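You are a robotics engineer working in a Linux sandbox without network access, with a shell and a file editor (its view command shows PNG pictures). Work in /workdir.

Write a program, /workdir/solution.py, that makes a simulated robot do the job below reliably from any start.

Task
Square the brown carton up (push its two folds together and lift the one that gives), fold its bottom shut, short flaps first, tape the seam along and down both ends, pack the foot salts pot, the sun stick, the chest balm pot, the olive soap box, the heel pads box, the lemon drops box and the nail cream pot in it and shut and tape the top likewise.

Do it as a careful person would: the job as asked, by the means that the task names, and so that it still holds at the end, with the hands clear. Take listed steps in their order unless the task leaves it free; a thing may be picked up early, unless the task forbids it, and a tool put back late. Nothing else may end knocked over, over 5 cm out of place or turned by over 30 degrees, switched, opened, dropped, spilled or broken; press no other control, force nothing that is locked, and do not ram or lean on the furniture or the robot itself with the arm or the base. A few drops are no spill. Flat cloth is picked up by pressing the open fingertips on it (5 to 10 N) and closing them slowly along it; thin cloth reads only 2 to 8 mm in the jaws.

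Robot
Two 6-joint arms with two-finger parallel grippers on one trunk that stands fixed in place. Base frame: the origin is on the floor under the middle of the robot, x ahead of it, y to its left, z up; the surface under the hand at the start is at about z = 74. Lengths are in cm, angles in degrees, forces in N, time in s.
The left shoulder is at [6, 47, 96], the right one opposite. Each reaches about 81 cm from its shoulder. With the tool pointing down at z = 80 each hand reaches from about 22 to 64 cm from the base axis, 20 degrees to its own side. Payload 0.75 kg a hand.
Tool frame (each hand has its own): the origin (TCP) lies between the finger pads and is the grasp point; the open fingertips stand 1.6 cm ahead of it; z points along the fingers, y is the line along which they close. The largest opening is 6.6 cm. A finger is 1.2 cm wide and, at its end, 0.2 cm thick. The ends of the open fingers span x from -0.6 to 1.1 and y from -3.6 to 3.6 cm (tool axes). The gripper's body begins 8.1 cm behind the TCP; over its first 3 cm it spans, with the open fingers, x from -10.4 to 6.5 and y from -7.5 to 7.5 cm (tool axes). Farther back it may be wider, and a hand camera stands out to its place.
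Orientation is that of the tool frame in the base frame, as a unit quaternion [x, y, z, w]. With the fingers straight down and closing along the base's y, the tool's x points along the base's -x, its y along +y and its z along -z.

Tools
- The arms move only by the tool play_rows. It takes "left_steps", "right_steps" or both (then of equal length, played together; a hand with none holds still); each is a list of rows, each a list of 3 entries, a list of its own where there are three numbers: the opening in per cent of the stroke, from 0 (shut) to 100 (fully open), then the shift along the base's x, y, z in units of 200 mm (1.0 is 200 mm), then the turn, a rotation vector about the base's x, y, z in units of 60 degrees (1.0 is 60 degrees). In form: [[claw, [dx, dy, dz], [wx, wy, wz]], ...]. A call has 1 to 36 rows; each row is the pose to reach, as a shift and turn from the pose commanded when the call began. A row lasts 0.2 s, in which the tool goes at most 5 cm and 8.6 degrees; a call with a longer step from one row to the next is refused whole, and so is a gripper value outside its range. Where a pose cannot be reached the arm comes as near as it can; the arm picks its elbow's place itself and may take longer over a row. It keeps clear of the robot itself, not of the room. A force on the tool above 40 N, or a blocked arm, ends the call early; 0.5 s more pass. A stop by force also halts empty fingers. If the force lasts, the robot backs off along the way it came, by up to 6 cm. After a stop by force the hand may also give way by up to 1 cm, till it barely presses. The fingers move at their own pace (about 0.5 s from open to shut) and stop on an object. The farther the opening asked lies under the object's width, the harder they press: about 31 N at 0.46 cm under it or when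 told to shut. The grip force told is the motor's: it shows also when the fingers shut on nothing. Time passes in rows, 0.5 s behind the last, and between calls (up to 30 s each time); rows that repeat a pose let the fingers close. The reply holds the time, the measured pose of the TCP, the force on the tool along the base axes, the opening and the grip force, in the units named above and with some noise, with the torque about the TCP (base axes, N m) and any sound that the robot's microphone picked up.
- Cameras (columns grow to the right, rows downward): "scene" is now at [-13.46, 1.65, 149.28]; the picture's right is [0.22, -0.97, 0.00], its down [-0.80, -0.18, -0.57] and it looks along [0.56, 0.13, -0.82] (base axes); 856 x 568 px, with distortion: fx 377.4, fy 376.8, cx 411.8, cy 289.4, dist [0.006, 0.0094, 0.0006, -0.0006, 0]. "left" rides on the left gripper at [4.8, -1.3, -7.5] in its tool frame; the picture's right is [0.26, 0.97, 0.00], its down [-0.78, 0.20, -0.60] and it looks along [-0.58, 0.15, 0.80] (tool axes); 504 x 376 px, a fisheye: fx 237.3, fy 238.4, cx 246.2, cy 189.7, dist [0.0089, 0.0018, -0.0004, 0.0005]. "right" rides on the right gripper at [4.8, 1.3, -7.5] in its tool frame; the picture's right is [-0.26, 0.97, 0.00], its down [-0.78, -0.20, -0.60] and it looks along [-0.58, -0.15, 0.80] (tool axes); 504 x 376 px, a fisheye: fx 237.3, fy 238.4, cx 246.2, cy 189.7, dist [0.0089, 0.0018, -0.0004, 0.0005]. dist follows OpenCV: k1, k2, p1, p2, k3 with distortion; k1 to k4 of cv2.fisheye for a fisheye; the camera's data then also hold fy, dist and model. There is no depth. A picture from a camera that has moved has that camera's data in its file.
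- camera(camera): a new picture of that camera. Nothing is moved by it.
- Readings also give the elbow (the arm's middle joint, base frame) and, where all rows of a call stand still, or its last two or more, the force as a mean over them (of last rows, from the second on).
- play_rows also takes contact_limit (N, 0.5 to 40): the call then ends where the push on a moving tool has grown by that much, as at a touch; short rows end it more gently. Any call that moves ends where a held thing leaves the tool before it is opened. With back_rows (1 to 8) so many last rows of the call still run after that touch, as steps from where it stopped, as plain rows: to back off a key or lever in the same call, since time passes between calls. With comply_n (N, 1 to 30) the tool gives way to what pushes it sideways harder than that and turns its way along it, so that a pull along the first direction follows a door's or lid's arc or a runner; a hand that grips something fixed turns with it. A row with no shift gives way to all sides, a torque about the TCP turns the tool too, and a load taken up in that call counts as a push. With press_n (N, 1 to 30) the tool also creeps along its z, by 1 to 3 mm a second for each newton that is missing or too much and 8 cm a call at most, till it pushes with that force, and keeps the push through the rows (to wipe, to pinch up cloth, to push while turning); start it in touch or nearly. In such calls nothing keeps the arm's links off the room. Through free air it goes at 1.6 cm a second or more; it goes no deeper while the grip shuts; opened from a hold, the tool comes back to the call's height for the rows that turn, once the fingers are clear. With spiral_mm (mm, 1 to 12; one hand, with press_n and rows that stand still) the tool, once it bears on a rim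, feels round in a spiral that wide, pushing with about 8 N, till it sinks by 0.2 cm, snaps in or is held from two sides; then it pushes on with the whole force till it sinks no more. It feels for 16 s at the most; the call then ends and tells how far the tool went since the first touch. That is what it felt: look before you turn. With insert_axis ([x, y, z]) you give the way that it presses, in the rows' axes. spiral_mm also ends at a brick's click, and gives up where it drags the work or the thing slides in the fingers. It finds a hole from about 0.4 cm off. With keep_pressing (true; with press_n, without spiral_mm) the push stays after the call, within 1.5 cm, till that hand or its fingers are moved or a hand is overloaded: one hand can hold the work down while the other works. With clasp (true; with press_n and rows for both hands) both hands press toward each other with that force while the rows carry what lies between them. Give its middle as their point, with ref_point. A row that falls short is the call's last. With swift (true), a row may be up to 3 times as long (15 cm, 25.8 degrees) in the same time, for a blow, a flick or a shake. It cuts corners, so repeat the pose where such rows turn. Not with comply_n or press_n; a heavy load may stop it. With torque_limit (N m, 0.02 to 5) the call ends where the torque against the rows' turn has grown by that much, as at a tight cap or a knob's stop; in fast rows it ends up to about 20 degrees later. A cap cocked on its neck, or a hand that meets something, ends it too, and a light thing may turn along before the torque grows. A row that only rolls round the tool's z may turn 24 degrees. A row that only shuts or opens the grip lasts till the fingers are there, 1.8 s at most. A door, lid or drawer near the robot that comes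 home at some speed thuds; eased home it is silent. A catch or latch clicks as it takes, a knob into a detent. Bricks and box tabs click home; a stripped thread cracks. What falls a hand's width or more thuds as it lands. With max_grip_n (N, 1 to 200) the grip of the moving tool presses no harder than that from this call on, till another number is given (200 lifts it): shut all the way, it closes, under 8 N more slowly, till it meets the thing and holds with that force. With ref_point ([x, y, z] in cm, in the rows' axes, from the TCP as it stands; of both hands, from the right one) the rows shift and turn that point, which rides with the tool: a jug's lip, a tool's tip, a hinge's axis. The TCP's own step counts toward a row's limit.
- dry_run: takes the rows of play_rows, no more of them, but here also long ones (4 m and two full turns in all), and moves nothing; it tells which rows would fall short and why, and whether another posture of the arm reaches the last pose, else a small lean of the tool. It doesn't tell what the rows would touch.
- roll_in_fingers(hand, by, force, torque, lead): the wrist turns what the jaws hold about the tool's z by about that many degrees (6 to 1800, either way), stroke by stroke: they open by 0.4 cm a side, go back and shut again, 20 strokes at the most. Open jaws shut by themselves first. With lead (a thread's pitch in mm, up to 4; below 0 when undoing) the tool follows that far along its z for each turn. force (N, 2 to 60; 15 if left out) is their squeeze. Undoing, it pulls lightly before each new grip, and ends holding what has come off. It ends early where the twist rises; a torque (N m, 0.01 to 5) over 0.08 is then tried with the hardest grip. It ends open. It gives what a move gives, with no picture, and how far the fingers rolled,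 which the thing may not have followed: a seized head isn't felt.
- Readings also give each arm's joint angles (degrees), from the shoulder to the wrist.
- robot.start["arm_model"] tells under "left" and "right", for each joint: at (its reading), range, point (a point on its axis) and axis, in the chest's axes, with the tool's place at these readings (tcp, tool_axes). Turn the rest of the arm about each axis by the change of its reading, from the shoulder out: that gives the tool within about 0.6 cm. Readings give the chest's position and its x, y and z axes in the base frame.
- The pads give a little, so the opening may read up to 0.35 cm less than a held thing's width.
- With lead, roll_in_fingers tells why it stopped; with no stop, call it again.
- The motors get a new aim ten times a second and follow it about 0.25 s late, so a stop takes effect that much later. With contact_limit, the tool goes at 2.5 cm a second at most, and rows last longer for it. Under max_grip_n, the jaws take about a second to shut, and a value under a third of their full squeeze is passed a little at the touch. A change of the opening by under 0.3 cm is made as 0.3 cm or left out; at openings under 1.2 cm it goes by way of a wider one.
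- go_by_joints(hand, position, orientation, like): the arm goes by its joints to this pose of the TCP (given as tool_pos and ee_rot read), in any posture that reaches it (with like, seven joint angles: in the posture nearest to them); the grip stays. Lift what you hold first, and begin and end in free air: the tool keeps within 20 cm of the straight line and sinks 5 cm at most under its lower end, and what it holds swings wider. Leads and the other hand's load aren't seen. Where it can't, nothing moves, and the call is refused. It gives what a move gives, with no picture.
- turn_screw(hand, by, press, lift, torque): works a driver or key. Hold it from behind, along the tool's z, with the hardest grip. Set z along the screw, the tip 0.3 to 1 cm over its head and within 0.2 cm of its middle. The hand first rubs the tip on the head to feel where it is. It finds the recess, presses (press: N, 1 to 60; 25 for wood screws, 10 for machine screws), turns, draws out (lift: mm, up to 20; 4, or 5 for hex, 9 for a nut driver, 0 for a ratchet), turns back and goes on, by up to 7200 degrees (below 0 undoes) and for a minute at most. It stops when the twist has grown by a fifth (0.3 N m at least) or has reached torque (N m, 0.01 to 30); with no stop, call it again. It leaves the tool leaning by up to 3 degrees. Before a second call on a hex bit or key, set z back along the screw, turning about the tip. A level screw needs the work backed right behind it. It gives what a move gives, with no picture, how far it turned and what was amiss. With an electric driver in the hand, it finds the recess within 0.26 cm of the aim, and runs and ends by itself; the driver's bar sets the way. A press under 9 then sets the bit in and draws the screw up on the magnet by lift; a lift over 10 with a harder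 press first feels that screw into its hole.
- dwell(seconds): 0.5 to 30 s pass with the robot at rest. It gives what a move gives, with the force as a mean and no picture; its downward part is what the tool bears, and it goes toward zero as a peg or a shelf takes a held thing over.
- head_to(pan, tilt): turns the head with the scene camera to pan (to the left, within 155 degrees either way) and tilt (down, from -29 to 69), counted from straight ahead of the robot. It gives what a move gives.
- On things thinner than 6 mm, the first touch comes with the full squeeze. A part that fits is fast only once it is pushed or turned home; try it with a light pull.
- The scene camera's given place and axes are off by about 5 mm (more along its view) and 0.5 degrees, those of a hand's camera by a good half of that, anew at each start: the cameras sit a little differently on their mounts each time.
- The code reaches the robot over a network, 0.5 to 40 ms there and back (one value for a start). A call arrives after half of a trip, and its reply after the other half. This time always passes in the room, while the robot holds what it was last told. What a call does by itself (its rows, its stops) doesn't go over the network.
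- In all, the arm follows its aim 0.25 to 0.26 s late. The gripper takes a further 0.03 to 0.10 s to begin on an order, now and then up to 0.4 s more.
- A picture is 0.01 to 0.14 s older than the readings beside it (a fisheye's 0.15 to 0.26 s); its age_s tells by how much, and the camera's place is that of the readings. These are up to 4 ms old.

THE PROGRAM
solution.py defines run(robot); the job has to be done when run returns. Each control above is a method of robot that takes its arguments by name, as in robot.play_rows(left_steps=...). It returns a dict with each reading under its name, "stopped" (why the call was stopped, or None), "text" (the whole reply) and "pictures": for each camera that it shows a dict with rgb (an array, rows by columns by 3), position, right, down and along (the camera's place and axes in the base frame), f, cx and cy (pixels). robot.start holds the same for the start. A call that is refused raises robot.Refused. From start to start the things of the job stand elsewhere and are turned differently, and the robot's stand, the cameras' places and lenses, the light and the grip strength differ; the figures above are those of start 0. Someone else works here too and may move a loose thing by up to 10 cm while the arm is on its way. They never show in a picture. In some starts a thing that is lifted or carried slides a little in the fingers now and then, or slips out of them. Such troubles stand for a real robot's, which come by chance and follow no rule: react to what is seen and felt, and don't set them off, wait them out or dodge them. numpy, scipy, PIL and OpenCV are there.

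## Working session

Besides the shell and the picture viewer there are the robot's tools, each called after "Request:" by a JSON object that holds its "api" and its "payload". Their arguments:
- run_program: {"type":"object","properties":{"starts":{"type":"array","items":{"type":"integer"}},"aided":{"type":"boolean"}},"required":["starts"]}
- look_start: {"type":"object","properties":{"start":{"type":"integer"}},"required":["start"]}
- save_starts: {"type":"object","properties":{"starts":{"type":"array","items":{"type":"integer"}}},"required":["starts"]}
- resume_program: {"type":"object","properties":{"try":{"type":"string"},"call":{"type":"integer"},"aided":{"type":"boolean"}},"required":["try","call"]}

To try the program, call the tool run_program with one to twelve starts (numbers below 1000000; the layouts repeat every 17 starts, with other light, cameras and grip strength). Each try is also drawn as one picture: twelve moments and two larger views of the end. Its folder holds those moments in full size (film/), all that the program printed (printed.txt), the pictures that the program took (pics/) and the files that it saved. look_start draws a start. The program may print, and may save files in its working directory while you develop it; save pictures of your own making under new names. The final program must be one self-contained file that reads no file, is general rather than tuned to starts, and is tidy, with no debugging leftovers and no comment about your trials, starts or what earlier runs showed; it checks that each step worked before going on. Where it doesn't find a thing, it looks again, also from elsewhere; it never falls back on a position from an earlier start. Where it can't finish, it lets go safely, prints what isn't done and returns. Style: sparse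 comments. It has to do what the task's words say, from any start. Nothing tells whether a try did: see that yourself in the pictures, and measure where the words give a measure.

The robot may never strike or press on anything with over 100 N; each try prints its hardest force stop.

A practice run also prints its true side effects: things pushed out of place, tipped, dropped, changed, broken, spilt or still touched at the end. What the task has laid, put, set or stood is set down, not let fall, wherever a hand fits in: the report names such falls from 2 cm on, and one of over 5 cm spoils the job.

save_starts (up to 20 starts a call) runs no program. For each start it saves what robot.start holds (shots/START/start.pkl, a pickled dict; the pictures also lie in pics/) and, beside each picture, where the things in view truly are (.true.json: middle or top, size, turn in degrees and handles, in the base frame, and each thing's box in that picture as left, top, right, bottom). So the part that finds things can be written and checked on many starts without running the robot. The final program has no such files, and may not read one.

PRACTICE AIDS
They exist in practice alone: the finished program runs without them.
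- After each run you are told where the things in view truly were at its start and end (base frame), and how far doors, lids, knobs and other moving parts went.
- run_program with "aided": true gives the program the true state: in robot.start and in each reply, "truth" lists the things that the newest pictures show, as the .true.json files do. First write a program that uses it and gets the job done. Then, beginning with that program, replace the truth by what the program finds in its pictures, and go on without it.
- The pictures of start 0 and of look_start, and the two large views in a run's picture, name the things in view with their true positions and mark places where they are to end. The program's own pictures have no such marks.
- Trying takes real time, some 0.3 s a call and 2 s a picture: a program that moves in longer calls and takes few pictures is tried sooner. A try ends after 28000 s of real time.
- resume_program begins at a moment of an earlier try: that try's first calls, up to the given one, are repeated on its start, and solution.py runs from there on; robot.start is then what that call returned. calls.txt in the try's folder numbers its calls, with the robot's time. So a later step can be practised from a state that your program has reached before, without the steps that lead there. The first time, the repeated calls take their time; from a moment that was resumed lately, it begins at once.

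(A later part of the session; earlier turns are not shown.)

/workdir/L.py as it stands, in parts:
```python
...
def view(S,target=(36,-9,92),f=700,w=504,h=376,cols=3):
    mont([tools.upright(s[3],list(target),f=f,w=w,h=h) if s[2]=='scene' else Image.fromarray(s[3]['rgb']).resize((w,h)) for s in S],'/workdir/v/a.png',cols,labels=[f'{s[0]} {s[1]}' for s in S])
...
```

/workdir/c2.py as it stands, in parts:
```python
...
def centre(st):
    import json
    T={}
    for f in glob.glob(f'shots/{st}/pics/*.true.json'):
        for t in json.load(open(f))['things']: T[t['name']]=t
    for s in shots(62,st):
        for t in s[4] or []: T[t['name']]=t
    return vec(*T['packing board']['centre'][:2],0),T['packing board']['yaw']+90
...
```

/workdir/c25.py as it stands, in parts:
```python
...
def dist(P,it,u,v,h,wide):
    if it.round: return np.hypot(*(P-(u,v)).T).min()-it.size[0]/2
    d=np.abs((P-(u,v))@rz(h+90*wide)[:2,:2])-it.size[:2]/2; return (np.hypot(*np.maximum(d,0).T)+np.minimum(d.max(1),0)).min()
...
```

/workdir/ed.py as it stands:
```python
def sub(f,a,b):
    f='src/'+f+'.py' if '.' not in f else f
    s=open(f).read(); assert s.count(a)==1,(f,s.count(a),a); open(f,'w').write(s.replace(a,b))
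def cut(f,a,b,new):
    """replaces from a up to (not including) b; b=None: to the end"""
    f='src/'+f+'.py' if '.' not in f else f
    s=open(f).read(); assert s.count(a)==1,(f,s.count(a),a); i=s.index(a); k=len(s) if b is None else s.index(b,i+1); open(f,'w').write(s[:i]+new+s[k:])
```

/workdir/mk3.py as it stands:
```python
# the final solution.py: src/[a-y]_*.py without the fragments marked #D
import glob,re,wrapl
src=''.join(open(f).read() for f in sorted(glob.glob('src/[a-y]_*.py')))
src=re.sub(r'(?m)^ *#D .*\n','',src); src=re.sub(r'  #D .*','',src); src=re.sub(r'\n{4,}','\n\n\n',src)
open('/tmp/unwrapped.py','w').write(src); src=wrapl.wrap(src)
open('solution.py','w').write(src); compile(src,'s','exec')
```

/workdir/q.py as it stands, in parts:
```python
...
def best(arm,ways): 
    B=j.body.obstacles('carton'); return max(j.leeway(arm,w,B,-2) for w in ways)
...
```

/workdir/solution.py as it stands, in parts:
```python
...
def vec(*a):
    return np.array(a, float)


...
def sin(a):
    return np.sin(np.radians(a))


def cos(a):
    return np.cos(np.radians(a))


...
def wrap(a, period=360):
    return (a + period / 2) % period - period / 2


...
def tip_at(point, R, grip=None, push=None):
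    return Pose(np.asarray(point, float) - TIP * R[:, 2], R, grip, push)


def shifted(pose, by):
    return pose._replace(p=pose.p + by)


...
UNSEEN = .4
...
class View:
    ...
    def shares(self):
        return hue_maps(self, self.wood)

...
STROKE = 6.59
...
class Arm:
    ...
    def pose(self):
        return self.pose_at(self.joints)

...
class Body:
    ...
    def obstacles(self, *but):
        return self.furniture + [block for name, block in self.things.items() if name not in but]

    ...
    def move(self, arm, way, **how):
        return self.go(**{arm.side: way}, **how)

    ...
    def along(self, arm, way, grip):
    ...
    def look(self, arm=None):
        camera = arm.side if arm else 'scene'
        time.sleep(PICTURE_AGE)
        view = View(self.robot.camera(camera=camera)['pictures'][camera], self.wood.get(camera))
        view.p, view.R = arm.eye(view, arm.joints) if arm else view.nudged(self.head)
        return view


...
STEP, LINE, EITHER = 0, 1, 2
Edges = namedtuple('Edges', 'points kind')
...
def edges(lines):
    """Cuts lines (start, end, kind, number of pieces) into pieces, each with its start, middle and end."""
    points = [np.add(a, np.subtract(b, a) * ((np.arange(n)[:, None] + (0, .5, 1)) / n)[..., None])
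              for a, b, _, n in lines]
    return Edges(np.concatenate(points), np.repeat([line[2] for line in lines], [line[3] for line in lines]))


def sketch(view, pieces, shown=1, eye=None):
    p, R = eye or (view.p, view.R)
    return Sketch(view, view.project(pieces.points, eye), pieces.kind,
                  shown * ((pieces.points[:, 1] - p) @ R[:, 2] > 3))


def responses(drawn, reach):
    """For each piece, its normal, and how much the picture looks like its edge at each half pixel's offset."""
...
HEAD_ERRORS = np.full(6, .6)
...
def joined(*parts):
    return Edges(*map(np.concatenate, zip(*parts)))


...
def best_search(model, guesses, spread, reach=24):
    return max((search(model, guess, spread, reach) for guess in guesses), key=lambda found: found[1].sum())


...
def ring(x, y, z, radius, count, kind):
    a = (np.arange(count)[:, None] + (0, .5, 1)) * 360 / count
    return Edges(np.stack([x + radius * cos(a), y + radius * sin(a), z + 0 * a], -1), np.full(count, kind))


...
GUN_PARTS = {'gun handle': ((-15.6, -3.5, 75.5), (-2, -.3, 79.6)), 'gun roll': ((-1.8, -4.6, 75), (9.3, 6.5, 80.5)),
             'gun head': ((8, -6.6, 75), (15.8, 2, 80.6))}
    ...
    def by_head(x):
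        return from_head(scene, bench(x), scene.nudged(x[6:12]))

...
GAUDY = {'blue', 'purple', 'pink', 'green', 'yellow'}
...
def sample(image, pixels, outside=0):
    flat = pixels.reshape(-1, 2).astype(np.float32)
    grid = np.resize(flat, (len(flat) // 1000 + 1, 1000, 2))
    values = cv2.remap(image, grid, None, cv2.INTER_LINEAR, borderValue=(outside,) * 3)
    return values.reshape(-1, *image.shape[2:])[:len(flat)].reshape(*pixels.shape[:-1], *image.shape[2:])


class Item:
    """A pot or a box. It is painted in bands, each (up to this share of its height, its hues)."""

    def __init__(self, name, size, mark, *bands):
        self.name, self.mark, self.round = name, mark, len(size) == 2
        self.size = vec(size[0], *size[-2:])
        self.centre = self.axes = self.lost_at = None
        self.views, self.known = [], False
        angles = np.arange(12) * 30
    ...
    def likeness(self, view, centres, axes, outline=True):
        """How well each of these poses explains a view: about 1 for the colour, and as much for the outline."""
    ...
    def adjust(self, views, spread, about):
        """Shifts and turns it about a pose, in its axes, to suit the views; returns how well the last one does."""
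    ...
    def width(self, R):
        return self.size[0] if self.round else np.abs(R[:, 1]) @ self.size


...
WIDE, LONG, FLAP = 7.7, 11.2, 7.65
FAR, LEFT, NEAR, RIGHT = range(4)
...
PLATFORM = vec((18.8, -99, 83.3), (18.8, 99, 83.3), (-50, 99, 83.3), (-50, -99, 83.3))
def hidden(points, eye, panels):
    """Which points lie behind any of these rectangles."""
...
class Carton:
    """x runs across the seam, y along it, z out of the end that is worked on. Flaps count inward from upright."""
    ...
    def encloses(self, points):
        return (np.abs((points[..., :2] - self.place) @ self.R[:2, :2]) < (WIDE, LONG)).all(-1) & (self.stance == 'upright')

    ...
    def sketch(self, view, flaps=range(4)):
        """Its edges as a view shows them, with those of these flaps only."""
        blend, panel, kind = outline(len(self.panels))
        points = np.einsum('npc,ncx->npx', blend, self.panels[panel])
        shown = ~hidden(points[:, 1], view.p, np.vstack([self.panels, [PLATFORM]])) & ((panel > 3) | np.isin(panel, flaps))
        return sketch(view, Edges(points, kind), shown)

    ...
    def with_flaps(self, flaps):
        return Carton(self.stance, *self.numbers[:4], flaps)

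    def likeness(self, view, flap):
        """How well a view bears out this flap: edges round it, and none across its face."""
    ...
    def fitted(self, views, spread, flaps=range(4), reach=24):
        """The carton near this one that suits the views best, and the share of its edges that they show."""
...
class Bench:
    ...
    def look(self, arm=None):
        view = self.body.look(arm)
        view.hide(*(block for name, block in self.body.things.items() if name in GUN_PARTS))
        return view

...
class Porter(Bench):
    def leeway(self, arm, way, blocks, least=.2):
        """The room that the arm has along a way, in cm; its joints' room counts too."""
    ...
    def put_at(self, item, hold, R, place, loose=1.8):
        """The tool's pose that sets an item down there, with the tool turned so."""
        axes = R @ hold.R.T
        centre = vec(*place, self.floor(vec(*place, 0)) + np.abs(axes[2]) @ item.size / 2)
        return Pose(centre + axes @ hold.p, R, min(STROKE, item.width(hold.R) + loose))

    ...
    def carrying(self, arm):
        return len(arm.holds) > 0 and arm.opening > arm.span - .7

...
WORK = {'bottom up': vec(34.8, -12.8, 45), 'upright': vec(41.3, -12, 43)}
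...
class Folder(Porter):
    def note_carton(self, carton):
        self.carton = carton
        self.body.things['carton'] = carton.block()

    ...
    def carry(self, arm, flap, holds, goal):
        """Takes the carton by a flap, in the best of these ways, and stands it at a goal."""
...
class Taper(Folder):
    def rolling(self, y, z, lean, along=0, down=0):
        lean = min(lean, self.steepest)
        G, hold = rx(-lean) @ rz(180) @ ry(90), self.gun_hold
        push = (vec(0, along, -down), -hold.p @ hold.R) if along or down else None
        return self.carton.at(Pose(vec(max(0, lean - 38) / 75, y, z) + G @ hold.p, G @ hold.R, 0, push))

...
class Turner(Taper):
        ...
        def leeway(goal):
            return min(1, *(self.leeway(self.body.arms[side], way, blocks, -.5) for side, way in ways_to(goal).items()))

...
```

```bash
cd /workdir && for n in 618 834 960 1019 1032 1053 1124 1139 1402 1538 1576 1970 2025 2110 2378; do echo "--- $n"; sed -n "$((n-4)),$((n+3))p" solution.py; done
```

```text
--- 618
    normal = (b - a)[:, ::-1] * (1, -1) / (length[:, None] + 1e-6)
    t = np.linspace(-.85, .85, 8)[:, None]
    along = middle[:, None] + (b - a)[:, None] * t / 2 + ((a + b) / 2 - middle)[:, None] * t ** 2
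    offsets = np.arange(-reach - 3, reach + 3.1, .5)
    grid = (along[:, :, None] + normal[:, None, None] * offsets[:, None]).astype(np.float32).reshape(-1, len(offsets), 2)
    seen = cv2.remap(drawn.view.clear, grid, None, cv2.INTER_NEAREST).reshape(len(a), 8, -1)
    tone = cv2.remap(drawn.view.tone, grid, None, cv2.INTER_LINEAR).reshape(len(a), 8, -1, 3)
    seen = seen[:, :, :-12] * seen[:, :, 12:]
--- 834
    for _ in range(2):
        sightings = [(*shot, seen_from(*shot, errors_of(shot[0], x), bench(x))) for shot in shots]
        sightings = [sighting for sighting in sightings if sighting[3]]
        x = agreed(x, sightings)
        x[6:12] = best_search(lambda head: by_head(np.r_[x[:6], head]), [np.zeros(6), x[6:12]], 1.3 * HEAD_ERRORS, 16)[0]
        x = refine(by_all, x, guess, spread, 4)[0]
    body.head = x[6:12]
    for arm in body.arms.values():
--- 960
        return self.likeness(view, self.centre[None], self.axes[None])[0] > .5

    def posed(self, x, floor):
        """Poses from rows of (x, y, spin, two tilts, lift), and how far either end is off the floor."""
        axes = (Rotation.from_rotvec(np.radians(x[:, 3:6] * (1, 1, 0))) * Rotation.from_euler('z', x[:, 2:3], True)).as_matrix()
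        corners = self.corners @ axes.transpose(0, 2, 1) + x[:, None, :3] * (1, 1, 0)
        ends = (floor(corners) - corners[..., 2]).reshape(len(x), 2, -1).max(2)
        return np.column_stack([x[:, :2], ends.max(1) + x[:, 5]]), axes, np.ptp(ends, axis=1)
--- 1019

    def hold_seen(self, view, tool, hold):
        """How it sits in the fingers, as the hand's own camera shows it. A swivel has to show clearly to count."""
        straight, swivelled = self.held(tool, hold), self.held(tool, hold)
        scores = straight.adjust([view], vec(.6, .05, .5, 0, 0, 0), tool), swivelled.adjust([view], vec(.6, .05, .5, 0, 25, 0), tool)
        held = swivelled if scores[1] > scores[0] + .2 else straight
        return hold._replace(p=(tool.p - held.centre) @ held.axes, R=held.axes.T @ tool.R) if max(scores) > .6 else hold

--- 1032
        if len(spots):
            rests = ((0, 0, 0, 0), (90, 0, 0, 0), (90, 0, 70, 0), (0, 90, 0, 0), (0, -90, 0, 0), (90, 0, -90, 0))
            poses = [self.posed(np.column_stack([spots[:, :2], np.tile(rest, (len(spots), 1))]), floor)
                     for rest in rests]
            scores = np.max([self.likeness(view, *pose[:2], outline=False) for pose in poses], 0) + 6 * marked.clip(0, .08)
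            for spot in spots[np.argsort(-scores)]:
                if len(places) < count and all(np.linalg.norm(spot - place) > 5 for place in places):
                    places.append(spot)
--- 1053
                continue
            for end in (1, -1) if 70 < abs(pitch) < 110 else (np.sign(cos(pitch)),):
                turns = [rz(spin) @ ry(pitch) @ DOWN for spin in range(0, 360, 15 if self.round else 90)]
                yield pitch, min(depth, 2.2) / 2 + past - abs(wrap(pitch, 180)) / 90, [
                    tip_at(end * (reach - depth) * Z + past * R[:, 2], R, min(STROKE, self.width(R) + 3)) for R in turns]

    def width(self, R):
        return self.size[0] if self.round else np.abs(R[:, 1]) @ self.size
--- 1124
            panels.append((a - up, b - up, b - up - FLAP * Z, a - up - FLAP * Z))
        return self.centre + np.concatenate([np.stack(corners, 1) for corners in panels]) @ self.R.T

    def encloses(self, points):
        return (np.abs((points[..., :2] - self.place) @ self.R[:2, :2]) < (WIDE, LONG)).all(-1) & (self.stance == 'upright')

    def block(self):
        corners = (self.panels.reshape(-1, 3) - self.centre) @ self.R
--- 1139
    def sketch(self, view, flaps=range(4)):
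        """Its edges as a view shows them, with those of these flaps only."""
        blend, panel, kind = outline(len(self.panels))
        points = np.einsum('npc,ncx->npx', blend, self.panels[panel])
        shown = ~hidden(points[:, 1], view.p, np.vstack([self.panels, [PLATFORM]])) & ((panel > 3) | np.isin(panel, flaps))
        return sketch(view, Edges(points, kind), shown)

    def changed(self, by):
--- 1402

# In the order of packing: the place across and along the carton, the hand's heading, and the turn of its grip.
PLACES = {'chest balm pot': (-4, .7, 145, 0), 'nail cream pot': (4.6, -.5, -21, 0),
          'lemon drops box': (-3.6, -6.4, 223, 90),
          'heel pads box': (-3.9, 7.3, 131, 0), 'foot salts pot': (3.4, -7.2, -48, 0), 'olive soap box': (2.8, 5.7, 75, 0),
          'sun stick': (.1, -3, -90, 0)}
LEANING, OVER_THE_FLAPS = ry(-30) @ DOWN, 18

--- 1538

    def set_down(self, item, move, hold, put):
        """Lowers the item to its place and opens the fingers; they stay just above it."""
        body, arm = self.body, move.arm
        lowered = body.move(arm, shifted(put, 1.6 * Z)._replace(grip=0), speed=1) and math.dist(arm.pose.p, arm.aim.p) < 1.5
        if not (lowered and self.carrying(arm)):
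            body.move(arm, shifted(put, move.rise * Z)._replace(grip=0), speed=2)
            raise Failed(f'the {item.name} met something on its way down')
--- 1576
            raise Failed(f'no hand can take the {item.name}')
        with self.holding(item, move):
            hold, planned = self.bring(item, move)[1], item.held(move.put, move.hold)
            R = planned.axes @ hold.R
            if self.leeway(move.arm, [move.arm.aim, self.put_at(item, hold, R, planned.centre[:2])], self.body.obstacles(), 0) <= 0:
                R = move.put.R
            self.set_down(item, move, hold, self.put_at(item, hold, R, planned.centre[:2]))

--- 1970
            self.hold_down(*sweep[1:-4])
            if (self.left.pose.p - self.left.aim.p) @ self.carton.R[:, 0] < 2.5:
                self.hold_down(*sweep[-4:])
                views = [self.look(), self.look(self.left)]
                self.note_carton(self.carton.with_flaps((47, 88, 61, 95)).fitted(views, (.6, .6, 2, 1, 4, 0, 4, 0), reach=6)[0])
                return self.hold_down(*ACROSS)
            self.hold_down(*sweep[1::-1])
            self.see_carton(self.left)
--- 2025
GUN_BALLS = vec(*((3.75 + 3 * cos(a), .95 + 3 * sin(a), 77.8, 2.9) for a in range(0, 360, 45)), (13.75, -5, 77.8, 2.6),
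                (11, -1, 77.8, 2.8), *((x, -1.85, 77.8, 2) for x in (-14, -11, -8)))
HANGING_EDGES = joined(ring(3.75, .95, 80.2, 5.3, 14, STEP), ring(3.75, .95, 80.2, 3.6, 12, EITHER),
                       ring(14, -5, 80.3, 1.4, 6, STEP), edges([
    ((-15, -2.8, 76.4), (-3, -2.8, 76.4), STEP, 6), ((-15, -1, 79.1), (-9, -1, 79.1), STEP, 3), ((-15.4, -1, 76.6), (-15.4, -1, 79), STEP, 1)]))

# The roller's place along the seam and its height, the gun's lean, and the push along and down.
# On the left wall, a lean under 45 degrees brings the blade to the tape.
--- 2110
    def seam_in_reach(self):
        """Also settles how far the gun leans at the left wall, where the arm's reach ends."""
        steps = BESIDE, *TO_THE_WALL, *ONTO_THE_TOP, *ALONG_THE_TOP, *ROUND_THE_EDGE, *DOWN_THE_WALL, *AWAY
        for self.steepest in (68, 64, 60, 56):
            if self.leeway(self.right, [self.rolling(*step) for step in steps], self.body.obstacles('carton', *GUN_PARTS), 0) > 1:
                return True
        return False

--- 2378
        item.track(self.look(arm))
        body.move(arm, shifted(put, 15 * Z))

    def is_packed(self, item):
        return self.carton.encloses(item.centre) and (item.centre + item.corners @ item.axes.T)[:, 2].max() < self.carton.top[2]

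    def pack(self, item):
        hold = self.packing_hold(item)
```

```bash
cd /workdir && for n in 222 699 897 906 975 1005 1112 1160; do echo "--- $n"; sed -n "$((n-4)),$((n+4))p" solution.py; done; grep -n "held = self.carton.stance" -B3 -A4 solution.py
```

```text
--- 222

    def hue(self, names):
        """How far each pixel has one of these hues; where something else is in front, that is left open."""
        if names not in self.hues:
            share = sum(self.shares[name] for name in names) + UNSEEN * sum(self.shares[name]
                                                                            for name in GAUDY - set(names))
            self.hues[names] = np.where(self.clear, share, np.float32(UNSEEN))
        return self.hues[names]

--- 699
BOARD_EDGES = edges([line for s in (1, -1) for line in (((17 * s, -47, BOARD), (17 * s, 47, BOARD), STEP, 30),
                                                        ((-17, 47 * s, BOARD), (17, 47 * s, BOARD), STEP, 11))])
FLAT_EDGES = edges([line for s in (1, -1) for line in (
    ((5.8 * s, 3.58, 76.05), (12.3 * s, 3.58, 76.05), LINE, 2),
    ((4.68 * s, 4, 76.25), (4.68 * s, 18, 75.6), LINE, 4), ((5.09 * s, 3, 76.25), (5.09 * s, -18, 76.07), LINE, 6),
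    ((12.4 * s, 4, 76.25), (12.4 * s, 18, 75.6), EITHER, 4), ((12.75 * s, 3, 76.25), (12.75 * s, -18, 76.07),
                                                              EITHER, 6))]
    + [((-12.4, 18.52, 75.6), (12.4, 18.52, 75.6), EITHER, 8),
       ((-12.7, -18.4, 76.07), (12.7, -18.4, 76.07), EITHER, 8)])
--- 897
        self.corners = np.vstack([np.column_stack([ring, np.full(n, z)]) for z in (-1, 1)]) * self.size / 2
        one, following = np.eye(2 * n), np.roll(np.arange(n), -1)
        low, high = one[:n], one[n:]
        across, ups = ((.5,), (.08, .25, .42, .58, .75, .92)) if self.round else ((.12, .5, .88),
                                                                                  (.08, .3, .5, .7, .92))
        spots = [((1 - u) * ((1 - t) * low[i] + t * low[k]) + u * ((1 - t) * high[i] + t * high[k]), i, u)
                 for i, k in enumerate(following) for t in across for u in ups]
        spots += [(r * cap[i] + (1 - r) * cap.mean(0), n + u, u) for u, cap in enumerate((low, high))
                  for i in range(0, n, n // 4) for r in (.3, .8)]
--- 906
        self.spots, self.spot_face, heights = map(np.array, zip(*spots))
        self.spot_band = np.searchsorted([band[0] for band in bands], heights)
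        self.hues = [band[1:] for band in bands]
        rims = [(i, k, i, n) for i, k in enumerate(following)] + [(n + i, n + k, i, n + 1)
                                                                  for i, k in enumerate(following)]
        self.rims = np.array(rims + [(k, n + k, i, k) for i, k in enumerate(following)])
        sides = np.cross(self.corners[following] - self.corners[:n], Z) * self.size[2]
        cap = self.size[0] * self.size[1] * (.75 if self.round else 1)
        self.faces = np.vstack([sides, -cap * Z, cap * Z])
--- 975
                score -= .05 * unborne.clip(0, 3) + .05
            order = np.argsort(-score)[:16]
            best, top = crowd[order], score[order[0]]
            crowd = np.vstack([best, best[(16 * rng.random(150) ** 1.5).astype(int)]
                               + rng.normal(0, spread * .75 ** i, (150, 6))])
        return top, best[0]

    def fit(self, views, floor, near, within=2.5):
        """Takes the pose round a place that suits the views best, standing or toppled, and returns how well it does."""
--- 1005
            scores = [self.likeness(view, centres, axes) for view in views]
            order = np.argsort(((crowd / (spread + 1e-9)) ** 2).sum(1) * .01 - sum(scores))[:16]
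            best = crowd[order]
            crowd = np.vstack([best, best[(16 * rng.random(150) ** 1.5).astype(int)]
                               + rng.normal(0, spread * .6 * .7 ** i, (150, 6))])
        self.centre, self.axes = centres[order[0]], axes[order[0]]
        return scores[-1][order[0]]

    def track(self, view):
--- 1112
    def panels(self):
        """The corners of the four flaps, the four walls and, while they are open, the other end's flaps."""
        start = vec((1, -1), (1, 1), (-1, 1), (-1, -1)) @ vec((WIDE * cos(self.skew), -WIDE * sin(self.skew), 0),
                                                              (0, LONG, 0))
        end = np.roll(start, -1, 0)
        along = (end - start) / np.linalg.norm(end - start, axis=1)[:, None]
        up = np.outer(HINGES, Z)
        a, b = start + along * INSET[:, None], end - along * INSET[:, None]
--- 1160
        steps = (np.linalg.norm(np.diff(sample(view.tone, pixels), axis=1), axis=2) * seen[:, 1:] * seen[:, :-1]).max(1)
        facing = min(1, 4 * abs(unit(np.cross(b - a, d - a)) @ unit(view.p - c)))
        off = np.arange(-4, 4.1, .5) * math.dist(view.p, c) / view.focal[0]
        edge = (responses(drawn, 4)[1] * np.exp(-off ** 2 / .18)).max(1) - .4 * drawn.shown * sample(view.clear,
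                                                                                                     drawn.pixels[:, 1])
        return edge.sum() - facing * (steps ** 2 / (steps ** 2 + .02)).sum()

    def gapes(self, views):
        """Whether the views show a long flap standing open."""
1877-        holds = [on_flap(FAR, 0, lean, along + WIDE * sin(skew), 3.3)
1878-                 for lean, along in ((-30, 0), (-15, -2.5), (-45, 0), (-30, 2.5))]
1879-        holds = [(hold, dip) for dip in (0, 8, 15, 22) for hold in holds + flipped(holds)]
1880:        held = self.carton.stance != 'lying' or self.carry(self.left, FAR, holds,
1881-                                                           Carton('bottom up', *WORK['bottom up'], skew))
1882-        self.see_carton()
1883-        if not held:
1884-            raise Failed('the hand missed the flap')
```

```bash
cd /workdir && cp -r src old/src_117 && cp solution.py old/solution_117.py && grep -n "def adjust" -A16 src/f_items.py && grep -n "def search\|def settle\|crowd" src/f_items.py && sed -n 1960,1975p solution.py && sed -n 1872,1882p solution.py && grep -n "def gun_way\|GUN_PARTS" src/*.py
```

```text
148:    def adjust(self, views, spread, about):
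149-        """Shifts and turns it about a pose, in its axes, to suit the views; returns how well the last one does."""
150-        rng = np.random.default_rng(0)
151-        crowd = np.vstack([np.zeros(6), rng.normal(0, spread, (600, 6))])
152-        for i in range(9):
153-            turns = Rotation.from_rotvec(np.radians(crowd[:, 3:] @ about.R.T)).as_matrix()
154-            centres, axes = about.p + turns @ (self.centre - about.p) + crowd[:, :3] @ about.R.T, turns @ self.axes
155-            scores = [self.likeness(view, centres, axes) for view in views]
156-            order = np.argsort(((crowd / (spread + 1e-9)) ** 2).sum(1) * .01 - sum(scores))[:16]
157-            best = crowd[order]
158-            crowd = np.vstack([best, best[(16 * rng.random(150) ** 1.5).astype(int)] + rng.normal(0, spread * .6 * .7 ** i, (150, 6))])
159-        self.centre, self.axes = centres[order[0]], axes[order[0]]
160-        return scores[-1][order[0]]
161-
162-    def track(self, view):
163-        """Corrects the pose a little by a view from close by; says whether the item is still there."""
164-        was, upright = Pose(self.centre, np.eye(3)), self.tilt < 1
120:    def best_pose(self, views, floor, crowd, spread, rounds):
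123:            centres, axes, unborne = self.posed(crowd, floor)
124:            score = sum(self.likeness(view, centres, axes) for view in views) / len(views) - .2 * crowd[:, 5] ** 2
128:            best, top = crowd[order], score[order[0]]
129:            crowd = np.vstack([best, best[(16 * rng.random(150) ** 1.5).astype(int)] + rng.normal(0, spread * .75 ** i, (150, 6))])
136:        crowd = np.column_stack([near[:2] + rng.uniform(-within, within, (1400, 2)), spin * rng.uniform(0, 180, 1400),
138:        crowd[::2, 3] = 180
139:        standing = self.best_pose(views, floor, crowd[:600], vec(.6, .6, 15 * spin, 0, 0, 0), 9)
141:        crowd[:, 3:5] = np.column_stack([-sin(heading), cos(heading)]) * tilt[:, None]
142:        crowd[:, 2] = spin * (heading + 90 * rng.integers(0, 2, 1400))
143:        toppled = self.best_pose(views, floor, crowd, vec(.6, .6, 10 * spin, 10, 10, .15), 13)
151:        crowd = np.vstack([np.zeros(6), rng.normal(0, spread, (600, 6))])
153:            turns = Rotation.from_rotvec(np.radians(crowd[:, 3:] @ about.R.T)).as_matrix()
154:            centres, axes = about.p + turns @ (self.centre - about.p) + crowd[:, :3] @ about.R.T, turns @ self.axes
156:            order = np.argsort(((crowd / (spread + 1e-9)) ** 2).sum(1) * .01 - sum(scores))[:16]
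157:            best = crowd[order]
158:            crowd = np.vstack([best, best[(16 * rng.random(150) ** 1.5).astype(int)] + rng.normal(0, spread * .6 * .7 ** i, (150, 6))])

    def crease_far_flap(self):
        """Says whether it gave, and the fingers have come to lie across both long flaps."""
        for force in (9, 13):
            sweep = sweeping(self.carton.flaps[FAR], force)
            self.approach(left=[self.carton.at(over_flaps(*step)) for step in sweep])
            self.hold_down(*sweep[1:-4])
            if (self.left.pose.p - self.left.aim.p) @ self.carton.R[:, 0] < 2.5:
                self.hold_down(*sweep[-4:])
                views = [self.look(), self.look(self.left)]
                self.note_carton(self.carton.with_flaps((47, 88, 61, 95)).fitted(views, (.6, .6, 2, 1, 4, 0, 4, 0), reach=6)[0])
                return self.hold_down(*ACROSS)
            self.hold_down(*sweep[1::-1])
            self.see_carton(self.left)
        return False

        self.body.move(arm, pinch_way(arm.aim, 4, 9)[0], speed=2)
        return held

    def stand_up(self):
        skew = self.carton.skew
        holds = [on_flap(FAR, 0, lean, along + WIDE * sin(skew), 3.3)
                 for lean, along in ((-30, 0), (-15, -2.5), (-45, 0), (-30, 2.5))]
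        holds = [(hold, dip) for dip in (0, 8, 15, 22) for hold in holds + flipped(holds)]
        held = self.carton.stance != 'lying' or self.carry(self.left, FAR, holds,
                                                           Carton('bottom up', *WORK['bottom up'], skew))
        self.see_carton()
src/e_calib.py:90:GUN_PARTS = {'gun handle': ((-15.6, -3.5, 75.5), (-2, -.3, 79.6)), 'gun roll': ((-1.8, -4.6, 75), (9.3, 6.5, 80.5)),
src/e_calib.py:101:    blocks = {name: between_corners(*corners) for name, corners in GUN_PARTS.items()}
src/g_bench.py:74:        view.hide(*(block for name, block in self.body.things.items() if name in GUN_PARTS))
src/j_tape.py:95:            if self.leeway(self.right, [self.rolling(*step) for step in steps], self.body.obstacles('carton', *GUN_PARTS), 0) > 1:
src/j_tape.py:99:    def gun_way(self):
src/j_tape.py:100:        hold, blocks = gun_hold(DROOP), self.body.obstacles(*GUN_PARTS)[2:]
src/j_tape.py:103:        return self.roomiest(self.right, [pinch_way(way[0], STROKE, 9) + way for way in ways], .8, GUN_PARTS,
```

```bash
cd /workdir && cat > /tmp/fix.py <<'EOF'
from ed import *
sub('b_space','''            share = sum(self.shares[name] for name in names) + UNSEEN * sum(self.shares[name] for name in GAUDY - set(names))
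''','''            others = sum(self.shares[name] for name in GAUDY - set(names))
            share = sum(self.shares[name] for name in names) + UNSEEN * others
''')
sub('d_fit','''    grid = (along[:, :, None] + normal[:, None, None] * offsets[:, None]).astype(np.float32).reshape(-1, len(offsets), 2)
''','''    grid = along[:, :, None] + normal[:, None, None] * offsets[:, None]
    grid = grid.astype(np.float32).reshape(-1, len(offsets), 2)
''')
sub('e_calib','''        x[6:12] = best_search(lambda head: by_head(np.r_[x[:6], head]), [np.zeros(6), x[6:12]], 1.3 * HEAD_ERRORS, 16)[0]
''','''        heads = [np.zeros(6), x[6:12]]
        x[6:12] = best_search(lambda head: by_head(np.r_[x[:6], head]), heads, 1.3 * HEAD_ERRORS, 16)[0]
''')
cut('e_calib','FLAT_EDGES = edges(','((-12.7, -18.4, 76.07)','''FLAT_EDGES = edges([line for s in (1, -1) for line in (
    ((5.8 * s, 3.58, 76.05), (12.3 * s, 3.58, 76.05), LINE, 2),
    ((4.68 * s, 4, 76.25), (4.68 * s, 18, 75.6), LINE, 4),
    ((5.09 * s, 3, 76.25), (5.09 * s, -18, 76.07), LINE, 6),
    ((12.4 * s, 4, 76.25), (12.4 * s, 18, 75.6), EITHER, 4),
    ((12.75 * s, 3, 76.25), (12.75 * s, -18, 76.07), EITHER, 6))] + [
    ((-12.4, 18.52, 75.6), (12.4, 18.52, 75.6), EITHER, 8), ''')
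sub('f_items','''        axes = (Rotation.from_rotvec(np.radians(x[:, 3:6] * (1, 1, 0))) * Rotation.from_euler('z', x[:, 2:3], True)).as_matrix()
''','''        tilts = Rotation.from_rotvec(np.radians(x[:, 3:6] * (1, 1, 0)))
        axes = (tilts * Rotation.from_euler('z', x[:, 2:3], True)).as_matrix()
''')
sub('f_items','''        scores = straight.adjust([view], vec(.6, .05, .5, 0, 0, 0), tool), swivelled.adjust([view], vec(.6, .05, .5, 0, 25, 0), tool)
''','''        scores = (straight.adjust([view], vec(.6, .05, .5, 0, 0, 0), tool),
                  swivelled.adjust([view], vec(.6, .05, .5, 0, 25, 0), tool))
''')
sub('f_items','''            scores = np.max([self.likeness(view, *pose[:2], outline=False) for pose in poses], 0) + 6 * marked.clip(0, .08)
''','''            scores = np.max([self.likeness(view, *pose[:2], outline=False) for pose in poses], 0)
            scores = scores + 6 * marked.clip(0, .08)
''')
sub('f_items','''                yield pitch, min(depth, 2.2) / 2 + past - abs(wrap(pitch, 180)) / 90, [
                    tip_at(end * (reach - depth) * Z + past * R[:, 2], R, min(STROKE, self.width(R) + 3)) for R in turns]
''','''                tip = end * (reach - depth) * Z
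                yield pitch, min(depth, 2.2) / 2 + past - abs(wrap(pitch, 180)) / 90, [
                    tip_at(tip + past * R[:, 2], R, min(STROKE, self.width(R) + 3)) for R in turns]
''')
sub('f_items','''        across, ups = ((.5,), (.08, .25, .42, .58, .75, .92)) if self.round else ((.12, .5, .88), (.08, .3, .5, .7, .92))
''','''        across = (.5,) if self.round else (.12, .5, .88)
        ups = (.08, .25, .42, .58, .75, .92) if self.round else (.08, .3, .5, .7, .92)
''')
sub('f_items','''        rims = [(i, k, i, n) for i, k in enumerate(following)] + [(n + i, n + k, i, n + 1) for i, k in enumerate(following)]
        self.rims = np.array(rims + [(k, n + k, i, k) for i, k in enumerate(following)])
''','''        self.rims = np.array([(i, k, i, n) for i, k in enumerate(following)]
                             + [(n + i, n + k, i, n + 1) for i, k in enumerate(following)]
                             + [(k, n + k, i, k) for i, k in enumerate(following)])
''')
sub('f_items','''            crowd = np.vstack([best, best[(16 * rng.random(150) ** 1.5).astype(int)] + rng.normal(0, spread * .75 ** i, (150, 6))])
''','''            crowd = scattered(best, spread * .75 ** i, rng)
''')
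sub('f_items','''            best = crowd[order]
            crowd = np.vstack([best, best[(16 * rng.random(150) ** 1.5).astype(int)] + rng.normal(0, spread * .6 * .7 ** i, (150, 6))])
''','''            crowd = scattered(crowd[order], spread * .6 * .7 ** i, rng)
''')
sub('f_items','''class Item''','''def scattered(best, spread, rng):
    """The best rows so far, and a new crowd round them that favours the first ones."""
    return np.vstack([best, best[(len(best) * rng.random(150) ** 1.5).astype(int)] + rng.normal(0, spread, (150, 6))])


class Item''')
sub('f_shell','''        return (np.abs((points[..., :2] - self.place) @ self.R[:2, :2]) < (WIDE, LONG)).all(-1) & (self.stance == 'upright')
''','''        within = np.abs((points[..., :2] - self.place) @ self.R[:2, :2]) < (WIDE, LONG)
        return within.all(-1) & (self.stance == 'upright')
''')
sub('f_shell','''        shown = ~hidden(points[:, 1], view.p, np.vstack([self.panels, [PLATFORM]])) & ((panel > 3) | np.isin(panel, flaps))
        return sketch(view, Edges(points, kind), shown)
''','''        shown = ~hidden(points[:, 1], view.p, np.vstack([self.panels, [PLATFORM]]))
        return sketch(view, Edges(points, kind), shown & ((panel > 3) | np.isin(panel, flaps)))
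''')
sub('f_shell','''        start = vec((1, -1), (1, 1), (-1, 1), (-1, -1)) @ vec((WIDE * cos(self.skew), -WIDE * sin(self.skew), 0), (0, LONG, 0))
''','''        halves = vec((WIDE * cos(self.skew), -WIDE * sin(self.skew), 0), (0, LONG, 0))
        start = vec((1, -1), (1, 1), (-1, 1), (-1, -1)) @ halves
''')
sub('f_shell','''        edge = (responses(drawn, 4)[1] * np.exp(-off ** 2 / .18)).max(1) - .4 * drawn.shown * sample(view.clear, drawn.pixels[:, 1])
''','''        expected = drawn.shown * sample(view.clear, drawn.pixels[:, 1])
        edge = (responses(drawn, 4)[1] * np.exp(-off ** 2 / .18)).max(1) - .4 * expected
''')
cut('h_goods',"PLACES = {","LEANING, OVER","""PLACES = {'chest balm pot': (-4, .7, 145, 0), 'nail cream pot': (4.6, -.5, -21, 0),
          'lemon drops box': (-3.6, -6.4, 223, 90), 'heel pads box': (-3.9, 7.3, 131, 0),
          'foot salts pot': (3.4, -7.2, -48, 0), 'olive soap box': (2.8, 5.7, 75, 0), 'sun stick': (.1, -3, -90, 0)}
""")
sub('h_goods','''        lowered = body.move(arm, shifted(put, 1.6 * Z)._replace(grip=0), speed=1) and math.dist(arm.pose.p, arm.aim.p) < 1.5
        if not (lowered and self.carrying(arm)):
''','''        lowered = body.move(arm, shifted(put, 1.6 * Z)._replace(grip=0), speed=1)
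        if not (lowered and math.dist(arm.pose.p, arm.aim.p) < 1.5 and self.carrying(arm)):
''')
sub('h_goods','''            if self.leeway(move.arm, [move.arm.aim, self.put_at(item, hold, R, planned.centre[:2])], self.body.obstacles(), 0) <= 0:
''','''            way = [move.arm.aim, self.put_at(item, hold, R, planned.centre[:2])]
            if self.leeway(move.arm, way, self.body.obstacles(), 0) <= 0:
''')
sub('i_fold','''                views = [self.look(), self.look(self.left)]
                self.note_carton(self.carton.with_flaps((47, 88, 61, 95)).fitted(views, (.6, .6, 2, 1, 4, 0, 4, 0), reach=6)[0])
''','''                views, folded = [self.look(), self.look(self.left)], self.carton.with_flaps((47, 88, 61, 95))
                self.note_carton(folded.fitted(views, (.6, .6, 2, 1, 4, 0, 4, 0), reach=6)[0])
''')
sub('i_fold','''        held = self.carton.stance != 'lying' or self.carry(self.left, FAR, holds, Carton('bottom up', *WORK['bottom up'], skew))
''','''        goal = Carton('bottom up', *WORK['bottom up'], skew)
        held = self.carton.stance != 'lying' or self.carry(self.left, FAR, holds, goal)
''')
cut('j_tape','HANGING_EDGES = ',"\n# The roller's place","""HANGING_EDGES = joined(
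    ring(3.75, .95, 80.2, 5.3, 14, STEP), ring(3.75, .95, 80.2, 3.6, 12, EITHER), ring(14, -5, 80.3, 1.4, 6, STEP),
    edges([((-15, -2.8, 76.4), (-3, -2.8, 76.4), STEP, 6), ((-15, -1, 79.1), (-9, -1, 79.1), STEP, 3),
           ((-15.4, -1, 76.6), (-15.4, -1, 79), STEP, 1)]))
""")
sub('j_tape','''        for self.steepest in (68, 64, 60, 56):
            if self.leeway(self.right, [self.rolling(*step) for step in steps], self.body.obstacles('carton', *GUN_PARTS), 0) > 1:
''','''        blocks = self.body.obstacles('carton', *GUN_PARTS)
        for self.steepest in (68, 64, 60, 56):
            if self.leeway(self.right, [self.rolling(*step) for step in steps], blocks, 0) > 1:
''')
sub('l_pack','''        return self.carton.encloses(item.centre) and (item.centre + item.corners @ item.axes.T)[:, 2].max() < self.carton.top[2]
''','''        highest = (item.centre + item.corners @ item.axes.T)[:, 2].max()
        return self.carton.encloses(item.centre) and highest < self.carton.top[2]
''')
EOF
PYTHONPATH=. python /tmp/fix.py && python mk3.py && awk 'length>120 {print FILENAME": "FNR": "$0}' solution.py; python unused.py; diff old/solution_117.py solution.py | head -250; grep -n "#D" src/*.py | grep -v "^src/dev" | cut -c1-150 | head -50
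```

```text
unused def run 2432
[(100, 246), (110, 116), (120, 15), (130, 3), (140, 1), (150, 0)]
src/f_items.py:173:        score = self.adjust(self.views[-1:] * (not upright) + [view], spread, was)  #D self.score = score
src/f_items.py:181:        held = swivelled if scores[1] > scores[0] + .2 else straight  #D self.score = max(scores)
src/f_shell.py:99:                for flap in (FAR, NEAR) for angle in range(16, 61, 3)]  #D print('gapes', max(best))
src/h_goods.py:138:        hold = item.hold_seen(view, arm.pose, move.hold)  #D holdlog(self, item, arm, move.hold, hold)
src/i_fold.py:120:            carton, score = self.carton.found(views, within)  #D self.score = score
src/i_fold.py:194:        body.move(self.left, [tips(1, FOLD_A + 8, 4), tips(1, FOLD_A + 14, 22)])  #D self.dev('away')
src/i_fold.py:195:        body.move(self.right, over[1:], speed=.5, hold=2)  #D self.dev('over')
src/i_fold.py:196:        body.move(self.right, back, speed=1, hold=2)  #D self.dev('back')
src/i_fold.py:207:            carton, score = tube(skew, slid).found(views)  #D print('tube', skew, slid, fm(carton.numbers), f'{score:.0f}', tcart(se
src/i_fold.py:242:        self.body.grip(arm, 0)  #D self.dev('pinch')
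src/i_fold.py:245:            self.body.move(arm, way[2:-1], speed=1.6, spin=6)  #D self.dev('carried')
src/i_fold.py:270:        body.move(arm, way[2], hold=3)  #D self.dev('pinch')
src/i_fold.py:271:        gave = body.move(arm, way[3], speed=1, spin=4) and arm.opening < .9  #D self.dev('begun')
src/i_fold.py:273:            body.move(arm, way[4:6], speed=1, spin=4, hold=2)  #D self.dev('twist')
src/i_fold.py:290:        self.follow(ways, slice(1, 2), speed=1.5)  #D self.dev('in')
src/i_fold.py:291:        self.follow(ways, slice(2, -4), speed=.9, hold=2)  #D self.dev('bent')
src/i_fold.py:322:            lowered = self.hold_down(HOLDING, speed=1) and self.hold_down((*HOLDING, 8))  #D self.dev('lowered')
src/i_fold.py:324:                self.note_carton(self.carton.with_flaps((90,) * 4))  #D self.dev('down')
src/i_fold.py:340:            self.hold_down(*sweep[1:-4])  #D self.dev('creased')
src/i_fold.py:342:                self.hold_down(*sweep[-4:])  #D self.dev('swept')
src/i_fold.py:344:                self.note_carton(self.carton.with_flaps((47, 88, 61, 95)).fitted(views, (.6, .6, 2, 1, 4, 0, 4, 0), reach=6)[0])  #D
src/i_fold.py:357:        #D self.dev('arc')
src/i_fold.py:358:        self.follow(ways, slice(11, 17), speed=1, spin=6, hold=1)  #D self.dev('roll')
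src/i_fold.py:359:        body.move(self.left, ways['left'][17:], speed=1.2)  #D self.dev('left out')
src/i_fold.py:362:        latched = self.carton.flaps[NEAR] > 35 and self.crease_far_flap()  #D self.dev('across')
src/i_fold.py:363:        body.move(self.right, ways['right'][17:], speed=1.2)  #D self.dev('right out')
src/j_tape.py:88:        heard = list(self.body.sounds)  #D gunlog(self, steps[-1])
src/j_tape.py:111:            self.note_gun(find_gun([body.look(), body.look(arm)], was))  #D print('gun', was, self.gun)
src/j_tape.py:168:        self.gun_hold = hold  #D print('hold', hold.p - gun_hold(DROOP).p, turn_of(hold.R @ gun_hold(DROOP).R.T))
src/j_tape.py:171:        #D print('steepest', self.steepest)
src/j_tape.py:204:                taped = self.tape_seen()  #D print(self.strips, taped * 1)
src/j_tape.py:224:            self.take_gun()  #D gunlog(self, 'ready')
src/k_turn.py:36:        #D print('clasped', math.dist(self.left.pose.p, self.right.pose.p) - math.dist(self.left.aim.p, self.right.aim.p))
src/k_turn.py:58:        #D self.dev('clasp')
src/k_turn.py:64:        #D self.dev('rolled')
src/k_turn.py:65:        self.follow(ways, slice(-5, -3), speed=.6)  #D self.dev('down')
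src/k_turn.py:66:        self.follow(ways, slice(-3, None), speed=1.5)  #D self.dev('free')
src/l_pack.py:26:            self.note_carton(self.carton.fitted(views, (1, 1, 2, 0, 2, 1, 2, 1), reach=12)[0])  #D cartonlog(self, self.carton, 0, viTraceback (most recent call last):
  File "/tmp/fix.py", line 92, in <module>
    sub('i_fold','''                views = [self.look(), self.look(self.left)]
    ~~~^^^^^^^^^^^^^^^^^^^^^^^^^^^^^^^^^^^^^^^^^^^^^^^^^^^^^^^^^^^^^^^^^^^^^^^^
                    self.note_carton(self.carton.with_flaps((47, 88, 61, 95)).fitted(views, (.6, .6, 2, 1, 4, 0, 4, 0), reach=6)[0])
                    ^^^^^^^^^^^^^^^^^^^^^^^^^^^^^^^^^^^^^^^^^^^^^^^^^^^^^^^^^^^^^^^^^^^^^^^^^^^^^^^^^^^^^^^^^^^^^^^^^^^^^^^^^^^^^^^^
    ''','''                views, folded = [self.look(), self.look(self.left)], self.carton.with_flaps((47, 88, 61, 95))
    ^^^^^^^^^^^^^^^^^^^^^^^^^^^^^^^^^^^^^^^^^^^^^^^^^^^^^^^^^^^^^^^^^^^^^^^^^^^^^^^^^^^^^^^^^^^^^^^^^^^^^^^^^^^^^^^^^^^^
                    self.note_carton(folded.fitted(views, (.6, .6, 2, 1, 4, 0, 4, 0), reach=6)[0])
                    ^^^^^^^^^^^^^^^^^^^^^^^^^^^^^^^^^^^^^^^^^^^^^^^^^^^^^^^^^^^^^^^^^^^^^^^^^^^^^^
    ''')
    ^^^^
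  File "/workdir/ed.py", line 3, in sub
    s=open(f).read(); assert s.count(a)==1,(f,s.count(a),a); open(f,'w').write(s.replace(a,b))
                             ^^^^^^^^^^^^^
AssertionError: ('src/i_fold.py', 0, '                views = [self.look(), self.look(self.left)]\n                self.note_carton(self.carton.with_flaps((47, 88, 61, 95)).fitted(views, (.6, .6, 2, 1, 4, 0, 4, 0), reach=6)[0])\n')
```

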